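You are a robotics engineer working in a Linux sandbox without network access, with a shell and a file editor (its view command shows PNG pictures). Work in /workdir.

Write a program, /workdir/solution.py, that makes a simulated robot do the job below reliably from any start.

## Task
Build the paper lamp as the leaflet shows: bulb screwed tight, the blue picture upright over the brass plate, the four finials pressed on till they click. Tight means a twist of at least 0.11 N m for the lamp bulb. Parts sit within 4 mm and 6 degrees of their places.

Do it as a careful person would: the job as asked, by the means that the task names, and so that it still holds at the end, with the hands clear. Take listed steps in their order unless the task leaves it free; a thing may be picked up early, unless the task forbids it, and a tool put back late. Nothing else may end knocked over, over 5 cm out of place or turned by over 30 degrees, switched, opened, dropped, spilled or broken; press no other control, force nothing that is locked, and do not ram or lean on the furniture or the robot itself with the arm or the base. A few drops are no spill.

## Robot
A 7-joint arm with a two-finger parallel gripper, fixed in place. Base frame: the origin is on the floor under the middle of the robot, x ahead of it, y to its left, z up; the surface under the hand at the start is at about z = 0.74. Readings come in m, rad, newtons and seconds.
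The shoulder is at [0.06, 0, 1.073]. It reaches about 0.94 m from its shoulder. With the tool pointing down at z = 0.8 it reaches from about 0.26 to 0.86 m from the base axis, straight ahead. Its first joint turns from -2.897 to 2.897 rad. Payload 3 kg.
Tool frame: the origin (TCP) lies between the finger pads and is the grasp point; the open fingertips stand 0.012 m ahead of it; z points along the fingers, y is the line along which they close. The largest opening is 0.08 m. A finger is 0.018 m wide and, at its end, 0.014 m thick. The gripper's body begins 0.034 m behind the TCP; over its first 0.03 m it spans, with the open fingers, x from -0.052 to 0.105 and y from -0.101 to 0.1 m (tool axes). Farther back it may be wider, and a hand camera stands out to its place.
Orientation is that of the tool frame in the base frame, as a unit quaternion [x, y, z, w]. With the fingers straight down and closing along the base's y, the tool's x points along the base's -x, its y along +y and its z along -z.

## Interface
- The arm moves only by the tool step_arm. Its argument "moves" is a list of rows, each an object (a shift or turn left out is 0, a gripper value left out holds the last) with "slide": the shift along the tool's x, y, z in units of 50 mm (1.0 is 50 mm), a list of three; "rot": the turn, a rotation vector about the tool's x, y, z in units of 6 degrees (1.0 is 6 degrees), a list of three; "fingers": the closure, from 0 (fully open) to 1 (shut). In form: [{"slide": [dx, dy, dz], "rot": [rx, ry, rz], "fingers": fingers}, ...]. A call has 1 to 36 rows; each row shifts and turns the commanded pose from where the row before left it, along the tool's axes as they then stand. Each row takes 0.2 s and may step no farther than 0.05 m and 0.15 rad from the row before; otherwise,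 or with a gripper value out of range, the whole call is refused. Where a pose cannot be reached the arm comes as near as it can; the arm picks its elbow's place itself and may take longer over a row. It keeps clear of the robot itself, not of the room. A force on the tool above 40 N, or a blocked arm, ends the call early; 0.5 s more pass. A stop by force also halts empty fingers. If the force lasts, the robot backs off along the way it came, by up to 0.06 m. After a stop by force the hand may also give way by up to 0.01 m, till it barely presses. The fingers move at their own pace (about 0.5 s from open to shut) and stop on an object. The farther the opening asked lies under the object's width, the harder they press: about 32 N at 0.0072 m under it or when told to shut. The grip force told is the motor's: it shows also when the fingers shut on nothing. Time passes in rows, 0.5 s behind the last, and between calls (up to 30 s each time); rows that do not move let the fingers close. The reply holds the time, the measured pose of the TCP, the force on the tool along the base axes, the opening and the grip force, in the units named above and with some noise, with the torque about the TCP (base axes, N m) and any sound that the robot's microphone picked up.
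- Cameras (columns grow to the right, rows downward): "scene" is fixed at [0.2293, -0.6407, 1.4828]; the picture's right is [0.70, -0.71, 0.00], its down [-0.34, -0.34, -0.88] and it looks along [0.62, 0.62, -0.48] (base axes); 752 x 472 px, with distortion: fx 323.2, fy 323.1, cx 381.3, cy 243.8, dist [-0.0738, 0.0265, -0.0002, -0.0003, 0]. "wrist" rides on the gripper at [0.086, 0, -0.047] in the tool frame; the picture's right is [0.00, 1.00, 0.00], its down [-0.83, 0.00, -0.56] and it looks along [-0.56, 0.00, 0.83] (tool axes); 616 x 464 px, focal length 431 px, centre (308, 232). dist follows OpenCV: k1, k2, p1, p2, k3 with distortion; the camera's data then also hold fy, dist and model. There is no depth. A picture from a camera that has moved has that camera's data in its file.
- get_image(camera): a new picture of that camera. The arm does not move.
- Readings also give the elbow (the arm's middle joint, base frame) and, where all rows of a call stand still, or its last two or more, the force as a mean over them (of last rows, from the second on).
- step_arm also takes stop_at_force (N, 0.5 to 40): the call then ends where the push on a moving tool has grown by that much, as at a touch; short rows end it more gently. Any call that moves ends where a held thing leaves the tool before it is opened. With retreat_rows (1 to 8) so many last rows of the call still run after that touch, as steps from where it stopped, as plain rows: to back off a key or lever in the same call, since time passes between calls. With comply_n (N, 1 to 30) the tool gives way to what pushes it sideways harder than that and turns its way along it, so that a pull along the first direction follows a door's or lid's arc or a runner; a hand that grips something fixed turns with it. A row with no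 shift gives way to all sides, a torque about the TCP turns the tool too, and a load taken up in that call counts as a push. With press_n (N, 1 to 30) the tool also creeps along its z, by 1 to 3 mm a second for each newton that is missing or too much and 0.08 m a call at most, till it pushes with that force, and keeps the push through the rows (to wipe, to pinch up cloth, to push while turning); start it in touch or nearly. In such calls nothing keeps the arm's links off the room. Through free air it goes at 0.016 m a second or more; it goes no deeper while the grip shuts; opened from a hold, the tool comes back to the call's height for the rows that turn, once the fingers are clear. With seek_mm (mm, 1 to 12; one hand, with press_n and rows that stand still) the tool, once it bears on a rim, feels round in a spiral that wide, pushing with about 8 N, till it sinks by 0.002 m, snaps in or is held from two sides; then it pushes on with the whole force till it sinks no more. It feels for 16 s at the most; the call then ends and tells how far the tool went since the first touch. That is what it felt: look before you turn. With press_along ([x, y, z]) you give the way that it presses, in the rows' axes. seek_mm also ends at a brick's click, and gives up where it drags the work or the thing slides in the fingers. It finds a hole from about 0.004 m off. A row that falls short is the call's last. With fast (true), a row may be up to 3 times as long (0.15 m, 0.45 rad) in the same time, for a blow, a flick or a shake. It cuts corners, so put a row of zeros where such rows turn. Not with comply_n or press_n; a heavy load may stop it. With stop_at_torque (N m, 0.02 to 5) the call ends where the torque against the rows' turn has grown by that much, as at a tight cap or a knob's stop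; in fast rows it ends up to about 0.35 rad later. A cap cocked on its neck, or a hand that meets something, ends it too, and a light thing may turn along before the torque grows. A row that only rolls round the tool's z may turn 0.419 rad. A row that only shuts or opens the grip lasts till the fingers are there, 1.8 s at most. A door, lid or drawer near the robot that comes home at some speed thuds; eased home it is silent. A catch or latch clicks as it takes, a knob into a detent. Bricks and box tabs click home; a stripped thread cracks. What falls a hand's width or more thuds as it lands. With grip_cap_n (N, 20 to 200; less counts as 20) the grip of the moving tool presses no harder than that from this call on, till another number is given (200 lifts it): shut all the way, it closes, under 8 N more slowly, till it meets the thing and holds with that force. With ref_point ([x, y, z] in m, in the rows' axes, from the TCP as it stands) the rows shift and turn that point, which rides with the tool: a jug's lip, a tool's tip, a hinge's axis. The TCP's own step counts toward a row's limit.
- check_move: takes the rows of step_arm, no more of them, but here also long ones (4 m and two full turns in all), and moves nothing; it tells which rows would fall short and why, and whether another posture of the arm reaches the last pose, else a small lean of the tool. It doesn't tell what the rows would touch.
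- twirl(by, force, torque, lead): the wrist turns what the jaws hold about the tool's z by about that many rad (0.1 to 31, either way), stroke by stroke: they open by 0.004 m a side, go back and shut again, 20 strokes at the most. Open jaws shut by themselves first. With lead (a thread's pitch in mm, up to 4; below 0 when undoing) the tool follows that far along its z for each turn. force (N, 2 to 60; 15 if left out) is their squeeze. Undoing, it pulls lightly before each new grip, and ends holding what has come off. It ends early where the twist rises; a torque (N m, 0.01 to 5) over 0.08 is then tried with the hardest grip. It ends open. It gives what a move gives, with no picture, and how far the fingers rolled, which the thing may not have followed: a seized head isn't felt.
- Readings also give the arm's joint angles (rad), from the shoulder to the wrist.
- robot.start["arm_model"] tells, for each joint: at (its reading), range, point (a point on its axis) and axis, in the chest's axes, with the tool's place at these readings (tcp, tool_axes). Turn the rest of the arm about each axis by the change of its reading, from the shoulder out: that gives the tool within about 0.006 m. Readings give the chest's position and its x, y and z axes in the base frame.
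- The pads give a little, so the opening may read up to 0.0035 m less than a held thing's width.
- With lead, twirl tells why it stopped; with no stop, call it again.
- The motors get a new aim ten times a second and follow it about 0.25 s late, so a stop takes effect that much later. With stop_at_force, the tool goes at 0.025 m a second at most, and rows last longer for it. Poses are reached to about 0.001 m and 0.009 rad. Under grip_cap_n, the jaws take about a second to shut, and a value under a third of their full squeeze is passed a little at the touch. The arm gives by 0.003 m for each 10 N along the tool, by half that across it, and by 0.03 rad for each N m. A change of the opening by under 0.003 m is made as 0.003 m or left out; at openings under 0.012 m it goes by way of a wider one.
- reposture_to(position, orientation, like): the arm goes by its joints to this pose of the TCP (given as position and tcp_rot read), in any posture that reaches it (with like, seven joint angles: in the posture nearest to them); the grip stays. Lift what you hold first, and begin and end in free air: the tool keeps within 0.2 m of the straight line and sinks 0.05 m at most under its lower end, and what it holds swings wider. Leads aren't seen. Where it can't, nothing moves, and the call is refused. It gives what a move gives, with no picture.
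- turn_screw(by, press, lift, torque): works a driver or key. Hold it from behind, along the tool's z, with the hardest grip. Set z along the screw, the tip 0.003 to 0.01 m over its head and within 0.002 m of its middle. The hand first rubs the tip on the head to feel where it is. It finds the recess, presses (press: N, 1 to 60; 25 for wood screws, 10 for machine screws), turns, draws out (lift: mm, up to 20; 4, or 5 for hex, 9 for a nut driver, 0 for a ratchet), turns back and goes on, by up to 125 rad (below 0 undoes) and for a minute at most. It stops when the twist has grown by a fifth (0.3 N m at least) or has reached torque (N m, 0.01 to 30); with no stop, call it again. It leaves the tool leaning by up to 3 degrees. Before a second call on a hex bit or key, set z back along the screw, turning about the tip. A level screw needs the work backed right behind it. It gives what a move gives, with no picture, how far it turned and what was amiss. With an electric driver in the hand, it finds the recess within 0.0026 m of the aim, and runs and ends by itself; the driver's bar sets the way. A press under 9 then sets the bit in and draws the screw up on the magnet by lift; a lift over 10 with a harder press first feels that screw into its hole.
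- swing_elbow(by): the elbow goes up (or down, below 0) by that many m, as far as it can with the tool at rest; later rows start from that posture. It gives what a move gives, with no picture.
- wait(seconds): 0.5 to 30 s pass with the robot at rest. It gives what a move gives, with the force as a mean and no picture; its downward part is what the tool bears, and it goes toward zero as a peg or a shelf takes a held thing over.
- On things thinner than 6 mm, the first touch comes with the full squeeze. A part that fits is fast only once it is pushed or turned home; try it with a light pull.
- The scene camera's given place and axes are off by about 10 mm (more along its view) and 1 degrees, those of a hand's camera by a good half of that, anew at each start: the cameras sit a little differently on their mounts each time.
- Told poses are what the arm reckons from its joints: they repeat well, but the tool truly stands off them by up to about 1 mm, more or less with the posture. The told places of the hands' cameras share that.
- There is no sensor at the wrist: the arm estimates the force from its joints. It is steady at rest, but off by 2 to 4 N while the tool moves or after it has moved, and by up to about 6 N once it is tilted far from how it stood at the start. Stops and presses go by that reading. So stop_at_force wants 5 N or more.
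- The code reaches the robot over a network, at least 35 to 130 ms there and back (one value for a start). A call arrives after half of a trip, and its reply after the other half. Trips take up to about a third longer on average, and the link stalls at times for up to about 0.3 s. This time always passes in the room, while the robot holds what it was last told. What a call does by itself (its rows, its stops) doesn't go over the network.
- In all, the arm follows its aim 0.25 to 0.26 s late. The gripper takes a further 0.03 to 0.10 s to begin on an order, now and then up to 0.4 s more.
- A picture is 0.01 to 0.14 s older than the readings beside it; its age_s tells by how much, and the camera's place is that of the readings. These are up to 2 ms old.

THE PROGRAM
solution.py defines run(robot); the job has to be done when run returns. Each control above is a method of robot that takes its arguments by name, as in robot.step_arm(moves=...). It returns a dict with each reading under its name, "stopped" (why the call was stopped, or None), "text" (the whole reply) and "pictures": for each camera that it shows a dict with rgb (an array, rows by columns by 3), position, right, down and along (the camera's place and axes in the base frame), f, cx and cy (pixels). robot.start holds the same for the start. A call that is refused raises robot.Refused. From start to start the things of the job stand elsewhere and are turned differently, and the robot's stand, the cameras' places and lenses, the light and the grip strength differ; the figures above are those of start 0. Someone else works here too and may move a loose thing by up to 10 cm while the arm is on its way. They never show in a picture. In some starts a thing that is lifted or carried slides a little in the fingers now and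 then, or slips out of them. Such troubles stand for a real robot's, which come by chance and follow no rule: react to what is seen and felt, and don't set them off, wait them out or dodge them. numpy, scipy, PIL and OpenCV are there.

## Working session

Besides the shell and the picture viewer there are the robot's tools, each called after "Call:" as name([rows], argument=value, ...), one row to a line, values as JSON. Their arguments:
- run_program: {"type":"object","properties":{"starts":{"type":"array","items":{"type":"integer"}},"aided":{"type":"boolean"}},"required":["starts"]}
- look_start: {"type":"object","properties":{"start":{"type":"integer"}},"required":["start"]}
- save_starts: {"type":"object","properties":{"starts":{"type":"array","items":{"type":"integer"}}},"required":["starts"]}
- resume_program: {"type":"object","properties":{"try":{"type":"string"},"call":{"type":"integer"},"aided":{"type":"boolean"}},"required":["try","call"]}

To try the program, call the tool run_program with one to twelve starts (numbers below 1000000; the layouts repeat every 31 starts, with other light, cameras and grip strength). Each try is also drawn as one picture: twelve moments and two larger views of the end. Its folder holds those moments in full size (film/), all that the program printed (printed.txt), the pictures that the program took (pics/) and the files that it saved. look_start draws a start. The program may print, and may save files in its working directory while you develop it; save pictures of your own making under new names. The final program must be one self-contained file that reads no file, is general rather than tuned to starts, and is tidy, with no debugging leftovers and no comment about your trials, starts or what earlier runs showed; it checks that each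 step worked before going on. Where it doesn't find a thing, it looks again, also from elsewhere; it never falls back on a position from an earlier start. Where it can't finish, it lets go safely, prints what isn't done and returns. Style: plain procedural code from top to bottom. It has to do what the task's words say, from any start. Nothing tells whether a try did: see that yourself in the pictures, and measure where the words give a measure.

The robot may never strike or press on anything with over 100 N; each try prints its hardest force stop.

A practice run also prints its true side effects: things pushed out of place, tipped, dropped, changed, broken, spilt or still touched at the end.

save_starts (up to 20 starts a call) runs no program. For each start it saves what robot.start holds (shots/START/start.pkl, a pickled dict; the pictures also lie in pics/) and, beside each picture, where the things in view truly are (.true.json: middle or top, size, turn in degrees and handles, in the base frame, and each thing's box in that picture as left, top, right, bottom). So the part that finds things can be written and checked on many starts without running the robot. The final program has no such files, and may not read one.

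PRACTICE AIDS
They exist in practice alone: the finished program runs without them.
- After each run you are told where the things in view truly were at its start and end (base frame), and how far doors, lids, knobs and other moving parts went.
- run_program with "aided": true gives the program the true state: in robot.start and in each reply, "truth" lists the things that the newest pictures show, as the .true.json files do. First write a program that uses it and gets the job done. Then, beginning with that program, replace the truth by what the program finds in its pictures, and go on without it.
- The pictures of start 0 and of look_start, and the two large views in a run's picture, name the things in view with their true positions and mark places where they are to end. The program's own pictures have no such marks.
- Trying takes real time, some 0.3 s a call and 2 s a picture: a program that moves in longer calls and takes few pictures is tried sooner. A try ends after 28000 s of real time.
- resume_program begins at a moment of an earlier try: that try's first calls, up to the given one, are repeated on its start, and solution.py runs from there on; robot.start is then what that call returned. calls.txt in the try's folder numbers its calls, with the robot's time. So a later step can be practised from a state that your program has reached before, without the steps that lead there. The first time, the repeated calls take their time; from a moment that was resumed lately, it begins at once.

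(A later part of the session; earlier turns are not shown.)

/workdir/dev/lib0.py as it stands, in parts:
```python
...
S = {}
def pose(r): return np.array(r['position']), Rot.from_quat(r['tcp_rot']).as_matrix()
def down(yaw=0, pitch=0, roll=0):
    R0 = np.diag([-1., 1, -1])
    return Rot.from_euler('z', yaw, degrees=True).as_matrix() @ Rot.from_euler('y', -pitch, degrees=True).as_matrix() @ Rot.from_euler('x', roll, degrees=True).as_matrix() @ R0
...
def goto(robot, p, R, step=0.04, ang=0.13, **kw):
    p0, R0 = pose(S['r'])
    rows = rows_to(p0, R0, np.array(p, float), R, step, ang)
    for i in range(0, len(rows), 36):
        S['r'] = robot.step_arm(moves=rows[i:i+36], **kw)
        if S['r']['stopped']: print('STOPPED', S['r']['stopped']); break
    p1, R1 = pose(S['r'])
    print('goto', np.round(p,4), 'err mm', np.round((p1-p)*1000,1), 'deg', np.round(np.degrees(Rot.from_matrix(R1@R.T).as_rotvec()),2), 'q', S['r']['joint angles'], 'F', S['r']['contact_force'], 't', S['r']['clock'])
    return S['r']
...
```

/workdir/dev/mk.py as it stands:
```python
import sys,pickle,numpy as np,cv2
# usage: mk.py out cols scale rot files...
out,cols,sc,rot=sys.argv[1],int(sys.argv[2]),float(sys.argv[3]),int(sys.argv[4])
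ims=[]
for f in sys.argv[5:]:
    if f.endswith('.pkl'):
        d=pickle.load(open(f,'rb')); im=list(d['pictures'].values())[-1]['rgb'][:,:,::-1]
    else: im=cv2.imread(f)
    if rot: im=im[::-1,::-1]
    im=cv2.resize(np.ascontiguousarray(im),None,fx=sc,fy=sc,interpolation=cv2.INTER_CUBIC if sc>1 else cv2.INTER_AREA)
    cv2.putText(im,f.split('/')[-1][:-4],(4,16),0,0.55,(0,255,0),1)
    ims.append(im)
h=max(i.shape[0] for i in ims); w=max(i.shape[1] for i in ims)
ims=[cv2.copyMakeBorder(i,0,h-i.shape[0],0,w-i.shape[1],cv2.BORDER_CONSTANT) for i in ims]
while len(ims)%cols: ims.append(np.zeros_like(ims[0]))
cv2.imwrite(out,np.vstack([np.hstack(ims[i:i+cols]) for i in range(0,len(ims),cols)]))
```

```bash
cd /workdir; cat > dev/h.py <<'E'
import pickle,numpy as np,cv2
from scipy.spatial.transform import Rotation as Rot
ims=[]
for i in (0,1,2,3,5,4):
    d=pickle.load(open(f'runs/005_start7/h{i}.pkl','rb')); p=d['pictures']['scene']
    if i==0: print(d.keys(), d['text'])
    ims.append(p['rgb'][0:400,120:640,::-1])
cv2.imwrite('dev/v.png',np.vstack([np.hstack(ims[:3]),np.hstack(ims[3:])]))
E
python3 dev/h.py
```

```text
dict_keys(['stopped', 'text', 'taken', 'truth', 'pictures']) taken
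```

View /workdir/dev/v.png

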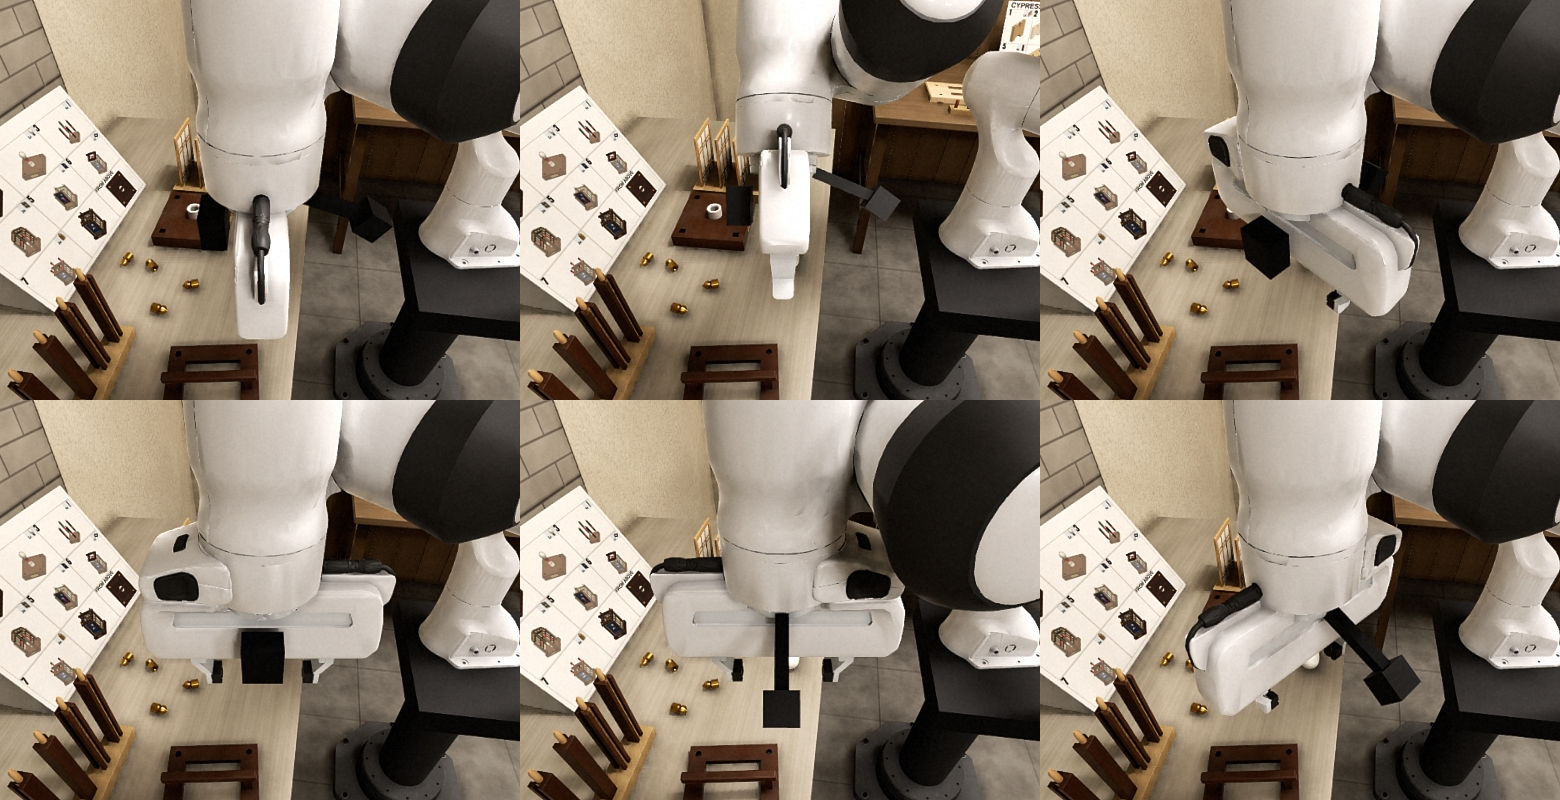

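```bash
cd /workdir; cat > dev/camstat.py <<'E'
import pickle,numpy as np
from scipy.spatial.transform import Rotation as Rot
for s in range(0,31,2):
    d=pickle.load(open(f'shots/{s}/start.pkl','rb')); w=d['pictures']['wrist']
    R=Rot.from_quat(d['tcp_rot']).as_matrix()
    print(s,np.round(R.T@(w['position']-d['position']),4),np.round(R.T@w['along'],3),np.round(R.T@w['right'],3),w['f'],w['cx'],w['cy'],w['rgb'].shape)
E
python3 dev/camstat.py
cat >> dev/lib0.py <<'E'
def snap(robot, name, cam='wrist'):
    S['r'] = robot.step_arm(moves=[{}])
    r = robot.get_image(camera=cam)
    r['read'] = S['r']
    pickle.dump(r, open(name+'.pkl', 'wb'))
    return r
def camgo(robot, target, dist, R):
    cam = R @ np.array([0.086,0,-0.047]); al = R @ np.array([-0.56,0,0.83])
    p = np.array(target) - al*dist - cam
    return goto(robot, p, R)
def grip(robot, f, n=1, **kw):
    S['r'] = robot.step_arm(moves=[{'fingers':f}]*n, **kw); print('grip', S['r']['grip_width'], S['r']['grasp_force'], S['r']['contact_force'], S['r']['clock'])
E
cat > dev/ex3.py <<'E'
def run(robot):
    S['r'] = robot.start
    pr = print
    import builtins
    goto(robot, [0.55,0.05,1.0], down(0))
    def show(tag, r): pr('T', tag, r['clock'], r['position'], r['tcp_rot'], r['joint angles'], r['contact_force'])
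    for i in range(3): show('zero', robot.step_arm(moves=[{}]))
    show('wait', robot.wait(seconds=2))
    for i in range(6): show('x+0.3', robot.step_arm(moves=[{'slide':[-0.3/50,0,0]}]))
    for i in range(6): show('x-0.3', robot.step_arm(moves=[{'slide':[0.3/50,0,0]}]))
    for i in range(6): show('y+0.3', robot.step_arm(moves=[{'slide':[0,0.3/50,0]}]))
    for i in range(4): show('ry+0.1', robot.step_arm(moves=[{'rot':[0,0.1/6,0]}]))
    for i in range(4): show('rx+0.1', robot.step_arm(moves=[{'rot':[0.1/6,0,0]}]))
    S['r']=robot.wait(seconds=1)
    b=[0.605,-0.013,0.77]
    for i,(yaw,pit,d) in enumerate([(0,0,0.25),(0,-20,0.25),(-90,0,0.25),(-45,15,0.25),(45,0,0.3),(90,0,0.25),(135,0,0.22),(180,0,0.25),(180,-25,0.25)]):
        R=down(yaw,pit); camgo(robot,b,d+0.06,R); snap(robot,'b%d'%i)
    goto(robot,[0.55,0.1,1.08],down(90))
    p=[0.7,0.29,0.9]
    for i,(yaw,pit,d) in enumerate([(0,0,0.22),(0,30,0.25),(60,10,0.25),(-60,10,0.25)]):
        R=down(yaw,pit); camgo(robot,p,d,R); snap(robot,'p%d'%i)
    goto(robot,[0.55,0.3,1.08],down(0))
    f=[0.549,0.401,0.77]
    for i,(yaw,pit,d) in enumerate([(0,-20,0.25),(90,10,0.3),(0,10,0.25)]):
        R=down(yaw,pit); camgo(robot,f,d,R); snap(robot,'f%d'%i)
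    goto(robot,[0.45,0.2,1.0],down(0))
    n=[0.454,0.196,0.749]
    for i,(yaw,pit,d) in enumerate([(51,-25,0.14),(51,10,0.13),(141,10,0.13)]):
        R=down(yaw,pit); camgo(robot,n,d,R); snap(robot,'n%d'%i)
    goto(robot,[0.45,0.,1.0],down(0))
    n=[0.487,-0.247,0.755]
    for i,(yaw,pit,d) in enumerate([(-71,0,0.18),(-71,-20,0.2)]):
        R=down(yaw,pit); camgo(robot,n,d+0.1,R); camgo(robot,n,d,R); snap(robot,'u%d'%i)
    goto(robot,[0.45,-0.2,1.05],down(0))
    n=[0.63,-0.27,0.86]
    for i,(yaw,pit,d) in enumerate([(0,10,0.3),(-80,10,0.26),(-45,0,0.26)]):
        R=down(yaw,pit); camgo(robot,n,d,R); snap(robot,'w%d'%i)
E
cat dev/lib0.py dev/ex3.py | sed "s/^    print('goto'/    if np.linalg.norm(p1-p)>0.004: print('goto'/" > solution.py
```

```text
0 [ 0.0865 -0.0008 -0.0472] [-0.564 -0.     0.826] [-0.001  1.     0.   ] 431.4 308.0 232.0 (464, 616, 3)
2 [ 0.0861  0.0008 -0.0472] [-0.563 -0.     0.826] [-0.  1. -0.] 431.4 308.0 232.0 (464, 616, 3)
4 [ 0.0865 -0.0007 -0.047 ] [-0.56   0.001  0.828] [0.001 1.    0.   ] 431.4 308.0 232.0 (464, 616, 3)
6 [ 0.0852  0.0004 -0.0469] [-0.564 -0.001  0.826] [-0.     1.     0.001] 431.4 308.0 232.0 (464, 616, 3)
8 [ 0.0859  0.0011 -0.0473] [-0.561  0.     0.828] [ 0.  1. -0.] 431.4 308.0 232.0 (464, 616, 3)
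10 [ 0.0851 -0.0003 -0.0471] [-0.563  0.     0.827] [0.001 1.    0.   ] 431.4 308.0 232.0 (464, 616, 3)
12 [ 0.0864  0.0004 -0.0473] [-0.564 -0.     0.826] [0.001 1.    0.001] 431.4 308.0 232.0 (464, 616, 3)
14 [ 0.086   0.0009 -0.0472] [-0.562  0.002  0.827] [ 0.001  1.    -0.001] 431.4 308.0 232.0 (464, 616, 3)
16 [ 0.0851  0.0004 -0.0472] [-0.562 -0.     0.827] [-0.002  1.    -0.001] 431.4 308.0 232.0 (464, 616, 3)
18 [ 0.0854 -0.0005 -0.0473] [-0.562  0.     0.827] [-0.  1. -0.] 431.4 308.0 232.0 (464, 616, 3)
20 [ 0.0854 -0.0007 -0.0472] [-0.562 -0.     0.827] [-0.001  1.    -0.   ] 431.4 308.0 232.0 (464, 616, 3)
22 [ 0.0856 -0.0011 -0.0472] [-0.563  0.001  0.826] [ 0.001  1.    -0.001] 431.4 308.0 232.0 (464, 616, 3)
24 [ 0.0863  0.0007 -0.0472] [-0.564  0.     0.826] [0.001 1.    0.   ] 431.4 308.0 232.0 (464, 616, 3)
26 [ 0.0852  0.     -0.0474] [-0.561  0.     0.828] [-0.001  1.    -0.001] 431.4 308.0 232.0 (464, 616, 3)
28 [ 0.0863  0.0001 -0.0475] [-0.563 -0.001  0.827] [-0.     1.     0.001] 431.4 308.0 232.0 (464, 616, 3)
30 [ 0.0864 -0.0004 -0.0473] [-0.56   0.002  0.828] [ 0.     1.    -0.002] 431.4 308.0 232.0 (464, 616, 3)
```

Call:
run_program(starts=[0], aided=true)

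```text
start 0: the program ran to its end; ended at 119 s after 111 calls; force stops 0; side effects: none; picture: runs/006_start0/film.png
truly, at the start (base frame, m): paper lamp base middle [0.605, -0.013, 0.767], turned 91.0 degrees; lamp post middle [0.7, 0.365, 0.847], turned 0.0 degrees; lamp post middle [0.7, 0.315, 0.847], turned -90.0 degrees; lamp post middle [0.7, 0.265, 0.847], turned 90.0 degrees; lamp post middle [0.7, 0.215, 0.847], turned 180.0 degrees; white lattice panel middle [0.713, -0.27, 0.825], turned -90.0 degrees; white lattice panel middle [0.663, -0.27, 0.825], turned -90.0 degrees; white lattice panel middle [0.617, -0.27, 0.825], turned -90.0 degrees; blue picture panel middle [0.563, -0.27, 0.825], turned -90.0 degrees; lamp top frame middle [0.549, 0.401, 0.769], turned -4.0 degrees; lamp bulb middle [0.487, -0.247, 0.755], turned -71.0 degrees; brass finial middle [0.454, 0.196, 0.749], turned -39.0 degrees; brass finial middle [0.567, 0.148, 0.749], turned 143.0 degrees; brass finial middle [0.68, 0.107, 0.749], turned -169.0 degrees; brass finial middle [0.488, -0.082, 0.749], turned -15.0 degrees
truly, at the end (base frame, m): paper lamp base middle [0.605, -0.013, 0.767], turned 91.0 degrees; lamp post middle [0.7, 0.365, 0.847], turned 0.0 degrees; lamp post middle [0.7, 0.315, 0.847], turned -90.0 degrees; lamp post middle [0.7, 0.265, 0.847], turned 90.0 degrees; lamp post middle [0.7, 0.215, 0.847], turned 180.0 degrees; white lattice panel middle [0.713, -0.27, 0.825], turned -90.0 degrees; white lattice panel middle [0.663, -0.27, 0.825], turned -90.0 degrees; white lattice panel middle [0.617, -0.27, 0.825], turned -90.0 degrees; blue picture panel middle [0.569, -0.27, 0.825], turned -90.0 degrees; lamp top frame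 middle [0.549, 0.401, 0.769], turned -4.0 degrees; lamp bulb middle [0.487, -0.247, 0.755], turned -71.0 degrees; brass finial middle [0.454, 0.196, 0.749], turned -39.0 degrees; brass finial middle [0.567, 0.148, 0.749], turned 143.0 degrees; brass finial middle [0.68, 0.107, 0.749], turned -169.0 degrees; brass finial middle [0.488, -0.082, 0.749], turned -15.0 degrees; paper lamp leaflet middle [0.876, 0.007, 0.873], turned -104.0 degrees
[-1.2, -0.3, 0.2]
T x-0.3 12.9 [0.5513, 0.0501, 0.9997] [0.0, 1.0, 0.0, 0.0] [0.333, -0.072, -0.23, 2.347, -0.021, 0.862, 0.117] [-1.2, -0.3, 0.3]
T x-0.3 13.7 [0.5513, 0.0501, 0.9997] [0.0, 1.0, 0.0, 0.0] [0.333, -0.072, -0.23, 2.347, -0.021, 0.862, 0.117] [-1.2, -0.3, 0.2]
T x-0.3 14.5 [0.551, 0.0494, 0.9999] [0.0, 1.0, 0.0, 0.0] [0.333, -0.073, -0.23, 2.349, -0.021, 0.862, 0.117] [-0.6, -0.6, 0.0]
T x-0.3 15.2 [0.551, 0.0496, 0.9999] [0.0, 1.0, 0.0, 0.0] [0.333, -0.072, -0.23, 2.349, -0.021, 0.862, 0.117] [-0.8, -0.6, 0.1]
T x-0.3 16.0 [0.55, 0.0498, 0.9996] [0.0, 1.0, 0.0, 0.0] [0.333, -0.075, -0.23, 2.353, -0.023, 0.86, 0.119] [-1.1, -1.2, -0.2]
T y+0.3 16.8 [0.55, 0.0497, 0.9996] [0.0, 1.0, 0.0, 0.0] [0.333, -0.075, -0.23, 2.353, -0.023, 0.86, 0.117] [-1.1, -1.2, -0.1]
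T y+0.3 17.5 [0.55, 0.0497, 0.9996] [0.0, 1.0, 0.0, 0.0] [0.333, -0.075, -0.23, 2.353, -0.023, 0.86, 0.117] [-1.1, -1.3, -0.1]
T y+0.3 18.3 [0.5502, 0.0513, 0.9997] [0.0, 1.0, 0.0, 0.0] [0.335, -0.073, -0.229, 2.353, -0.023, 0.86, 0.12] [-1.0, -2.5, -0.7]
T y+0.3 19.1 [0.5502, 0.0512, 0.9997] [0.0, 1.0, 0.0, 0.0] [0.335, -0.073, -0.229, 2.353, -0.023, 0.86, 0.12] [-0.9, -2.4, -0.8]
T y+0.3 19.8 [0.5502, 0.0512, 0.9997] [0.0, 1.0, 0.0, 0.0] [0.335, -0.075, -0.229, 2.353, -0.023, 0.86, 0.12] [-1.0, -2.5, -0.7]
T y+0.3 20.6 [0.5502, 0.0512, 0.9997] [0.0, 1.0, 0.0, 0.0] [0.335, -0.075, -0.229, 2.353, -0.023, 0.86, 0.12] [-1.0, -2.5, -0.7]
T ry+0.1 21.4 [0.5502, 0.0512, 0.9997] [0.0, 1.0, 0.0, 0.0] [0.335, -0.075, -0.229, 2.353, -0.023, 0.86, 0.12] [-1.0, -2.4, -0.8]
T ry+0.1 22.1 [0.5502, 0.0512, 0.9997] [0.0, 1.0, 0.0, 0.0] [0.335, -0.075, -0.229, 2.353, -0.023, 0.86, 0.12] [-0.9, -2.4, -0.6]
T ry+0.1 22.9 [0.5502, 0.0512, 0.9997] [0.0, 1.0, 0.0, 0.0] [0.335, -0.075, -0.229, 2.353, -0.023, 0.86, 0.12] [-0.9, -2.5, -0.7]
T ry+0.1 23.6 [0.5502, 0.0512, 0.9997] [0.0, 1.0, 0.0, 0.0] [0.335, -0.075, -0.229, 2.353, -0.023, 0.86, 0.12] [-1.0, -2.4, -0.7]
T rx+0.1 24.4 [0.5502, 0.0512, 0.9996] [0.0, 1.0, -0.003, -0.003] [0.335, -0.07, -0.227, 2.347, -0.028, 0.869, 0.126] [-1.4, -2.0, -0.5]
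T rx+0.1 25.2 [0.5502, 0.0513, 0.9997] [0.0, 1.0, -0.003, -0.003] [0.335, -0.072, -0.227, 2.347, -0.028, 0.871, 0.126] [-1.3, -2.0, -0.5]
T rx+0.1 25.9 [0.5502, 0.0513, 0.9997] [0.0, 1.0, -0.003, -0.003] [0.335, -0.072, -0.227, 2.347, -0.028, 0.871, 0.126] [-1.3, -1.9, -0.6]
T rx+0.1 26.7 [0.5502, 0.0513, 0.9997] [0.0, 1.0, -0.003, -0.003] [0.335, -0.072, -0.227, 2.347, -0.028, 0.871, 0.126] [-1.3, -1.9, -0.5]
```

```bash
cd /workdir; grep -v "^T r" runs/006_start0/printed.txt | head -22 | cut -c1-150; grep goto runs/006_start0/printed.txt; R=runs/006_start0; python3 dev/mk.py dev/v.png 4 0.75 1 $R/{b2,b3,b8,p1,p2,p3,f0,f1,n0,n1,n2,u0,u1,w0,w1,w2}.pkl
```

```text
T zero 2.7 [0.5502, 0.0498, 0.9996] [0.0, 1.0, 0.0, 0.0] [0.333, -0.075, -0.23, 2.353, -0.023, 0.86, 0.119] [-1.7, -0.3, 0.3]
T zero 3.5 [0.5502, 0.0498, 0.9996] [0.0, 1.0, 0.0, 0.0] [0.333, -0.075, -0.23, 2.353, -0.023, 0.86, 0.117] [-1.7, -0.2, 0.3]
T zero 4.2 [0.5502, 0.0498, 0.9996] [0.0, 1.0, 0.0, 0.0] [0.333, -0.075, -0.23, 2.353, -0.023, 0.86, 0.117] [-1.7, -0.3, 0.3]
T wait 6.8 [0.5502, 0.0498, 0.9996] [0.0, 1.0, 0.0, 0.0] [0.333, -0.075, -0.23, 2.353, -0.023, 0.86, 0.117] [-1.6, -0.2, 0.3]
T x+0.3 7.6 [0.5502, 0.0498, 0.9996] [0.0, 1.0, 0.0, 0.0] [0.333, -0.075, -0.23, 2.353, -0.023, 0.86, 0.117] [-1.6, -0.3, 0.3]
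T x+0.3 8.3 [0.5502, 0.0498, 0.9996] [0.0, 1.0, 0.0, 0.0] [0.333, -0.075, -0.23, 2.353, -0.023, 0.86, 0.117] [-1.7, -0.3, 0.4]
T x+0.3 9.1 [0.5508, 0.0505, 0.9993] [0.0, 1.0, 0.0, 0.0] [0.335, -0.072, -0.23, 2.351, -0.021, 0.862, 0.119] [-1.5, -0.6, 0.2]
T x+0.3 9.9 [0.5505, 0.05, 0.9996] [0.0, 1.0, 0.0, 0.0] [0.333, -0.073, -0.23, 2.351, -0.023, 0.862, 0.119] [-1.5, -0.5, 0.2]
T x+0.3 10.6 [0.5513, 0.05, 0.9997] [0.0, 1.0, 0.0, 0.0] [0.333, -0.072, -0.23, 2.347, -0.021, 0.862, 0.117] [-1.2, -0.3, 0.2]
T x+0.3 11.4 [0.5513, 0.0501, 0.9997] [0.0, 1.0, 0.0, 0.0] [0.333, -0.072, -0.23, 2.347, -0.021, 0.862, 0.117] [-1.2, -0.2, 0.2]
T x-0.3 12.2 [0.5513, 0.0501, 0.9997] [0.0, 1.0, 0.0, 0.0] [0.333, -0.072, -0.23, 2.347, -0.021, 0.862, 0.117] [-1.2, -0.3, 0.2]
T x-0.3 12.9 [0.5513, 0.0501, 0.9997] [0.0, 1.0, 0.0, 0.0] [0.333, -0.072, -0.23, 2.347, -0.021, 0.862, 0.117] [-1.2, -0.3, 0.3]
T x-0.3 13.7 [0.5513, 0.0501, 0.9997] [0.0, 1.0, 0.0, 0.0] [0.333, -0.072, -0.23, 2.347, -0.021, 0.862, 0.117] [-1.2, -0.3, 0.2]
T x-0.3 14.5 [0.551, 0.0494, 0.9999] [0.0, 1.0, 0.0, 0.0] [0.333, -0.073, -0.23, 2.349, -0.021, 0.862, 0.117] [-0.6, -0.6, 0.0]
T x-0.3 15.2 [0.551, 0.0496, 0.9999] [0.0, 1.0, 0.0, 0.0] [0.333, -0.072, -0.23, 2.349, -0.021, 0.862, 0.117] [-0.8, -0.6, 0.1]
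T x-0.3 16.0 [0.55, 0.0498, 0.9996] [0.0, 1.0, 0.0, 0.0] [0.333, -0.075, -0.23, 2.353, -0.023, 0.86, 0.119] [-1.1, -1.2, -0.2]
T y+0.3 16.8 [0.55, 0.0497, 0.9996] [0.0, 1.0, 0.0, 0.0] [0.333, -0.075, -0.23, 2.353, -0.023, 0.86, 0.117] [-1.1, -1.2, -0.1]
T y+0.3 17.5 [0.55, 0.0497, 0.9996] [0.0, 1.0, 0.0, 0.0] [0.333, -0.075, -0.23, 2.353, -0.023, 0.86, 0.117] [-1.1, -1.3, -0.1]
T y+0.3 18.3 [0.5502, 0.0513, 0.9997] [0.0, 1.0, 0.0, 0.0] [0.335, -0.073, -0.229, 2.353, -0.023, 0.86, 0.12] [-1.0, -2.5, -0.7]
T y+0.3 19.1 [0.5502, 0.0512, 0.9997] [0.0, 1.0, 0.0, 0.0] [0.335, -0.073, -0.229, 2.353, -0.023, 0.86, 0.12] [-0.9, -2.4, -0.8]
T y+0.3 19.8 [0.5502, 0.0512, 0.9997] [0.0, 1.0, 0.0, 0.0] [0.335, -0.075, -0.229, 2.353, -0.023, 0.86, 0.12] [-1.0, -2.5, -0.7]
T y+0.3 20.6 [0.5502, 0.0512, 0.9997] [0.0, 1.0, 0.0, 0.0] [0.335, -0.075, -0.229, 2.353, -0.023, 0.86, 0.12] [-1.0, -2.5, -0.7]
```

View /workdir/dev/v.png

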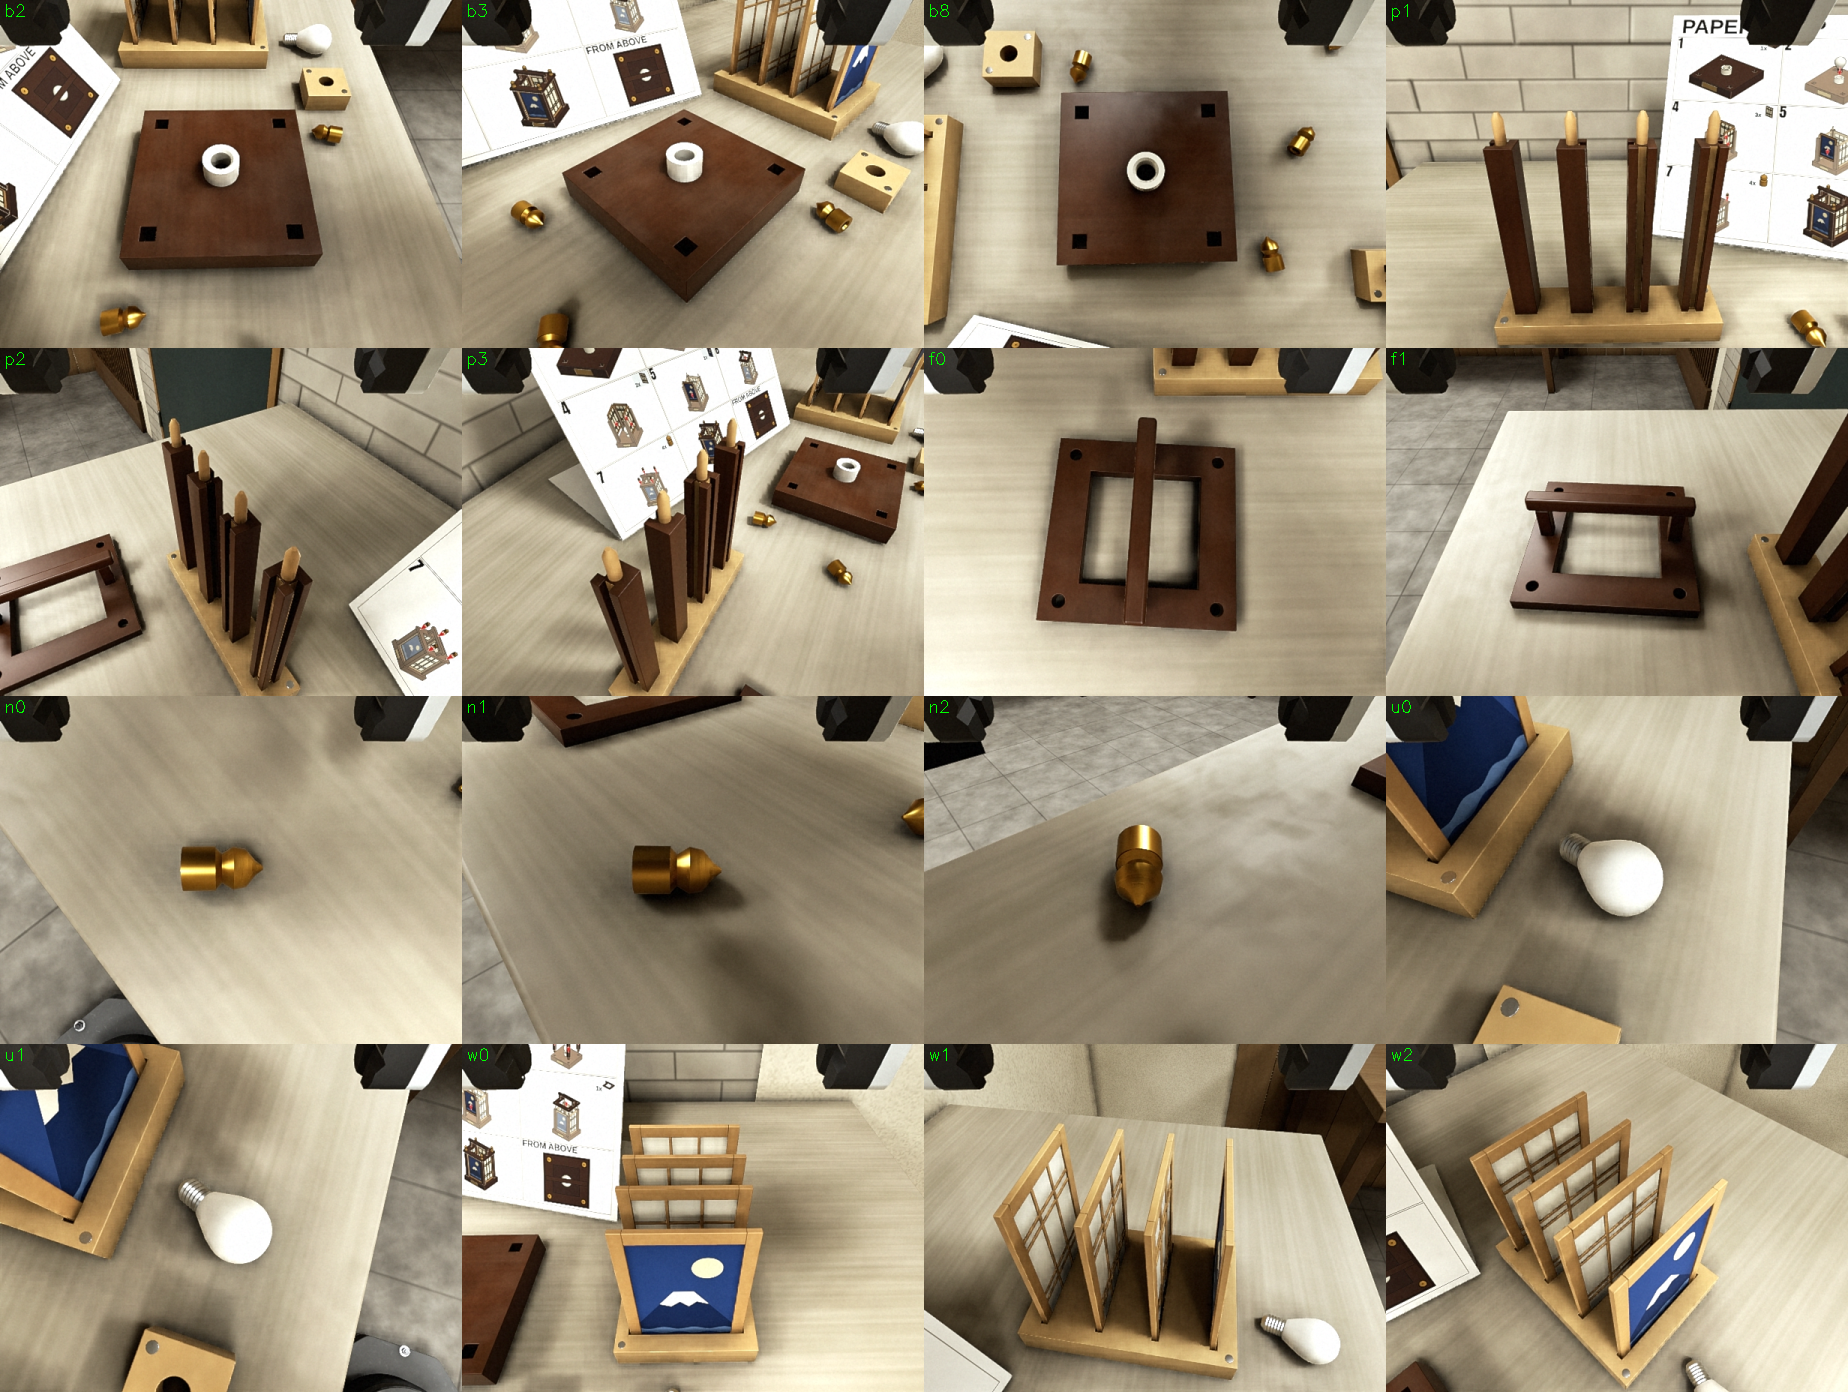

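```bash
cd /workdir
cat > dev/kin.py <<'E'
import numpy as np
from scipy.spatial.transform import Rotation
ARM = {}
def turn(axis, angle):
    return Rotation.from_rotvec(np.multiply.outer(angle, axis)).as_matrix()
def load_arm(start):
    model = start['arm_model']; chest = np.array(start['chest position']); axes = np.array(start['chest axes']).T
    ARM.update(at=np.array(model['at']), limits=np.array(model['range']), points=np.array(model['point']) @ axes.T + chest,
               axes=np.array(model['axis']) @ axes.T, tcp=axes @ model['tcp'] + chest, tool=axes @ np.array(model['tool_axes']).T)
    ARM['axes'] /= np.linalg.norm(ARM['axes'], axis=1)[:, None]
    ARM['tool'] = Rotation.from_matrix(ARM['tool']).as_matrix()
def forward(q):
    q = np.atleast_2d(q)
    R = np.tile(np.eye(3), (len(q), 1, 1)); t = np.zeros((len(q), 3)); points = []; axes = []
    for j in range(7):
        a, c = ARM['axes'][j], ARM['points'][j]
        points.append(R @ c + t); axes.append(R @ a)
        K = np.cross(np.eye(3), a); d = (q[:, j] - ARM['at'][j])[:, None, None]
        R = R @ (np.eye(3) + np.sin(d) * K + (1 - np.cos(d)) * (K @ K))
        t = points[-1] - R @ c
    return R @ ARM['tcp'] + t, R @ ARM['tool'], np.stack(points, 1), np.stack(axes, 1)
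def inverse(p, R, q, rounds=40, relax=0.2):
    q = np.array(np.broadcast_to(q, (len(p), 7)))
    lo, hi = ARM['limits'].T
    for i in range(rounds):
        p1, R1, pts, ax = forward(q)
        e = np.hstack([p - p1, 0.3 * Rotation.from_matrix(R @ R1.transpose(0, 2, 1)).as_rotvec()])
        J = np.concatenate([np.cross(ax, p1[:, None] - pts), 0.3 * ax], 2).transpose(0, 2, 1)
        Jp = J.transpose(0, 2, 1) @ np.linalg.inv(J @ J.transpose(0, 2, 1) + 2e-4 * np.eye(6))
        pull = np.zeros_like(q); pull[:, 2] = -q[:, 2]; pull[:, 4] = -0.3*q[:, 4]
        pull *= relax * (i < rounds - 6)
        dq = (Jp @ (e - (J @ pull[..., None])[..., 0])[..., None])[..., 0] + pull
        dq *= np.minimum(1, 0.4 / (np.abs(dq).max(1, keepdims=True) + 1e-9))
        q = np.clip(q + dq, lo + 0.05, hi - 0.05)
    return q, np.linalg.norm(e, axis=1)
def seed(p, R):
    az = np.arctan2(p[:, 1], p[:, 0] - 0.06)
    yaw = np.arctan2(-R[:, 0, 1], R[:, 1, 1])
    q7 = (az - yaw + 0.785 + np.pi) % (2 * np.pi) - np.pi - 0.785
    q = np.tile([0, 0.3, 0, 1.9, 0, 0.9, 0.], (len(p), 1)); q[:, 0] = az; q[:, 6] = q7
    return q
E
cat > dev/ex4.py <<'E'
sys.path.insert(0,'/workdir/dev')
import kin
def joint_go(robot, p, R):
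    p=np.array(p,float)
    q,e = kin.inverse(p[None],R[None],kin.seed(p[None],R[None]))
    if e[0]>0.003: print('unreach',np.round(p,3),e); return False
    t=S['r']['clock']
    try:
        S['r']=robot.reposture_to(position=p.tolist(), orientation=Rot.from_matrix(R).as_quat().tolist(), like=q[0].tolist())
    except robot.Refused as ex:
        print('refused',ex); goto(robot,p,R); return True
    p1,R1=pose(S['r'])
    if V: print('rp',np.round(S['r']['clock']-t,1),np.round((p1-p)*1000,1),np.round(np.degrees(Rot.from_matrix(R1@R.T).as_rotvec()),2),np.round(np.array(S['r']['joint angles'])-q[0],2), S['r']['stopped'])
    return True
V=True
def look(robot,name,target,dist,yaw,pit):
    R=down(yaw,pit)
    cam = R @ np.array([0.086,0,-0.047]); al = R @ np.array([-0.56,0,0.83])
    if joint_go(robot,np.array(target)-al*dist-cam,R):
        r=robot.get_image(camera='wrist'); r['read']=S['r']; pickle.dump(r,open(name+'.pkl','wb'))
        for t in r['truth']['things'] if isinstance(r['truth'],dict) else r['truth']: TR[(t['name'],tuple(t['centre']))]=t
TR={}
def run(robot):
    S['r'] = robot.start; kin.load_arm(robot.start)
    p,R=pose(S['r']); goto(robot,[p[0],p[1],1.12],R)
    for i,(x,y) in enumerate([(0.6,0.45),(0.66,0.15),(0.66,-0.15)]):
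        look(robot,'s%d'%i,[x,y,0.74],0.58,180+np.degrees(np.arctan2(y,x))*0.5,-34)
    T=lambda n:[t for t in TR.values() if t['name']==n]
    b=np.array(T('paper lamp base')[0]['centre']); az=np.degrees(np.arctan2(b[1],b[0]))
    look(robot,'b0',b,0.30,180+az,-34)
    look(robot,'b1',b,0.38,90+az,0)
    look(robot,'b2',b,0.38,az,0)
    look(robot,'b3',b,0.38,az-90,0)
    c=np.mean([t['centre'] for t in T('white lattice panel')+T('blue picture panel')],0)
    look(robot,'w0',c+[0,0,0.04],0.30,-60,0)
    look(robot,'w1',c+[0,0,0.04],0.30,0,0)
    c=np.mean([t['centre'] for t in T('lamp post')],0)
    look(robot,'p0',c+[0,0,0.04],0.30,-20,10)
    look(robot,'p1',c+[0,0,0.04],0.30,40,10)
    c=np.array(T('lamp top frame')[0]['centre'])
    look(robot,'f0',c,0.34,60,-10)
E
cat dev/lib0.py dev/ex4.py > solution.py
```

```text
(no output)
```

Call:
run_program(starts=[52], aided=true)

```text
start 52: the program ran to its end; ended at 33 s after 25 calls; force stops 0; side effects: none; picture: runs/007_start52/film.png
truly, at the start (base frame, m): paper lamp base middle [0.83, -0.027, 0.767], turned -102.0 degrees; lamp post middle [0.8, 0.365, 0.847], turned -90.0 degrees; lamp post middle [0.8, 0.315, 0.847], turned 90.0 degrees; lamp post middle [0.8, 0.265, 0.847], turned 180.0 degrees; white lattice panel middle [0.813, -0.22, 0.825], turned -90.0 degrees; white lattice panel middle [0.763, -0.22, 0.825], turned -90.0 degrees; white lattice panel middle [0.717, -0.22, 0.825], turned -90.0 degrees; blue picture panel middle [0.663, -0.22, 0.825], turned -90.0 degrees; lamp top frame middle [0.629, 0.412, 0.769], turned 158.0 degrees; lamp bulb middle [0.926, -0.18, 0.755], turned -22.0 degrees; brass finial middle [0.851, 0.12, 0.749], turned 57.0 degrees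; brass finial middle [0.761, 0.157, 0.749], turned -9.0 degrees; brass finial middle [0.567, 0.241, 0.749], turned -114.0 degrees; brass finial middle [0.598, -0.187, 0.749], turned -174.0 degrees
truly, at the end (base frame, m): lamp post middle [0.8, 0.415, 0.847], turned 0.0 degrees; lamp post middle [0.8, 0.365, 0.847], turned -90.0 degrees; lamp post middle [0.8, 0.315, 0.847], turned 90.0 degrees; lamp post middle [0.8, 0.265, 0.847], turned 180.0 degrees; white lattice panel middle [0.813, -0.22, 0.825], turned -90.0 degrees; white lattice panel middle [0.763, -0.22, 0.825], turned -90.0 degrees; white lattice panel middle [0.717, -0.22, 0.825], turned -90.0 degrees; blue picture panel middle [0.663, -0.22, 0.825], turned -90.0 degrees; lamp top frame middle [0.629, 0.412, 0.769], turned 158.0 degrees; brass finial middle [0.598, -0.187, 0.749], turned -174.0 degrees
goto [ 0.4386 -0.2062  1.12  ] err mm [-0.4  0.1 -0.1] deg [-0.11 -0.11 -0.  ] q [0.145, -0.469, -0.567, 2.344, -0.262, 1.213, -0.276] F [-0.6, 2.0, -2.4] t 1.2
rp 3.8 [-0.2  0.5  0.1] [-0.03 -0.08  0.22] [ 0.03 -0.   -0.02  0.   -0.   -0.   -0.  ] None
rp 2.4 [0.6 1.  0. ] [0.27 0.12 0.16] [-0.    0.    0.   -0.    0.01 -0.   -0.  ] None
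rp 1.5 [-0.  -0.2  0. ] [ 0.2  -0.12  0.23] [ 0.04 -0.   -0.04  0.   -0.01 -0.    0.01] None
rp 2.0 [ 0.6 -0.6  0.3] [-0.01  0.17 -0.06] [-0.04  0.    0.04 -0.   -0.06  0.01  0.05] None
rp 2.8 [0.2 0.4 0.2] [-0.08 -0.08 -0.08] [ 0.01 -0.   -0.02  0.01  0.02 -0.   -0.  ] None
rp 3.9 [-0.2  0.2 -0.5] [-0.23 -0.11  0.26] [ 0.05 -0.   -0.05  0.    0.01 -0.   -0.01] None
rp 3.2 [-0.2 -0.1 -0.4] [-0.08  0.08  0.24] [ 0.01 -0.   -0.03  0.    0.02  0.   -0.01] None
rp 2.3 [ 0.2 -0.3 -0.4] [-0.11 -0.2   0.1 ] [ 0.04 -0.   -0.04  0.    0.01 -0.01 -0.01] None
rp 3.1 [0.  0.3 0.5] [ 0.23 -0.23  0.11] [-0.02 -0.    0.02  0.   -0.   -0.    0.  ] None
rp 2.6 [-0.4  0.7  0.2] [-0.25 -0.09  0.21] [-0.01 -0.    0.01  0.   -0.01  0.    0.  ] None
rp 2.6 [-0.2  0.4 -0.1] [ 0.05 -0.13  0.29] [-0.02 -0.    0.03  0.   -0.01 -0.    0.  ] None
rp 1.4 [ 0.3  0.6 -0.5] [-0.12 -0.14 -0.11] [ 0.  0.  0. -0. -0. -0.  0.] None
```

```bash
cd /workdir; sed -i 's/^V=True/V=False/' dev/ex4.py; cat dev/lib0.py dev/ex4.py | sed "s/^    print('goto'/    if np.linalg.norm(p1-p)>0.004: print('goto'/" > solution.py
```

```text
(no output)
```

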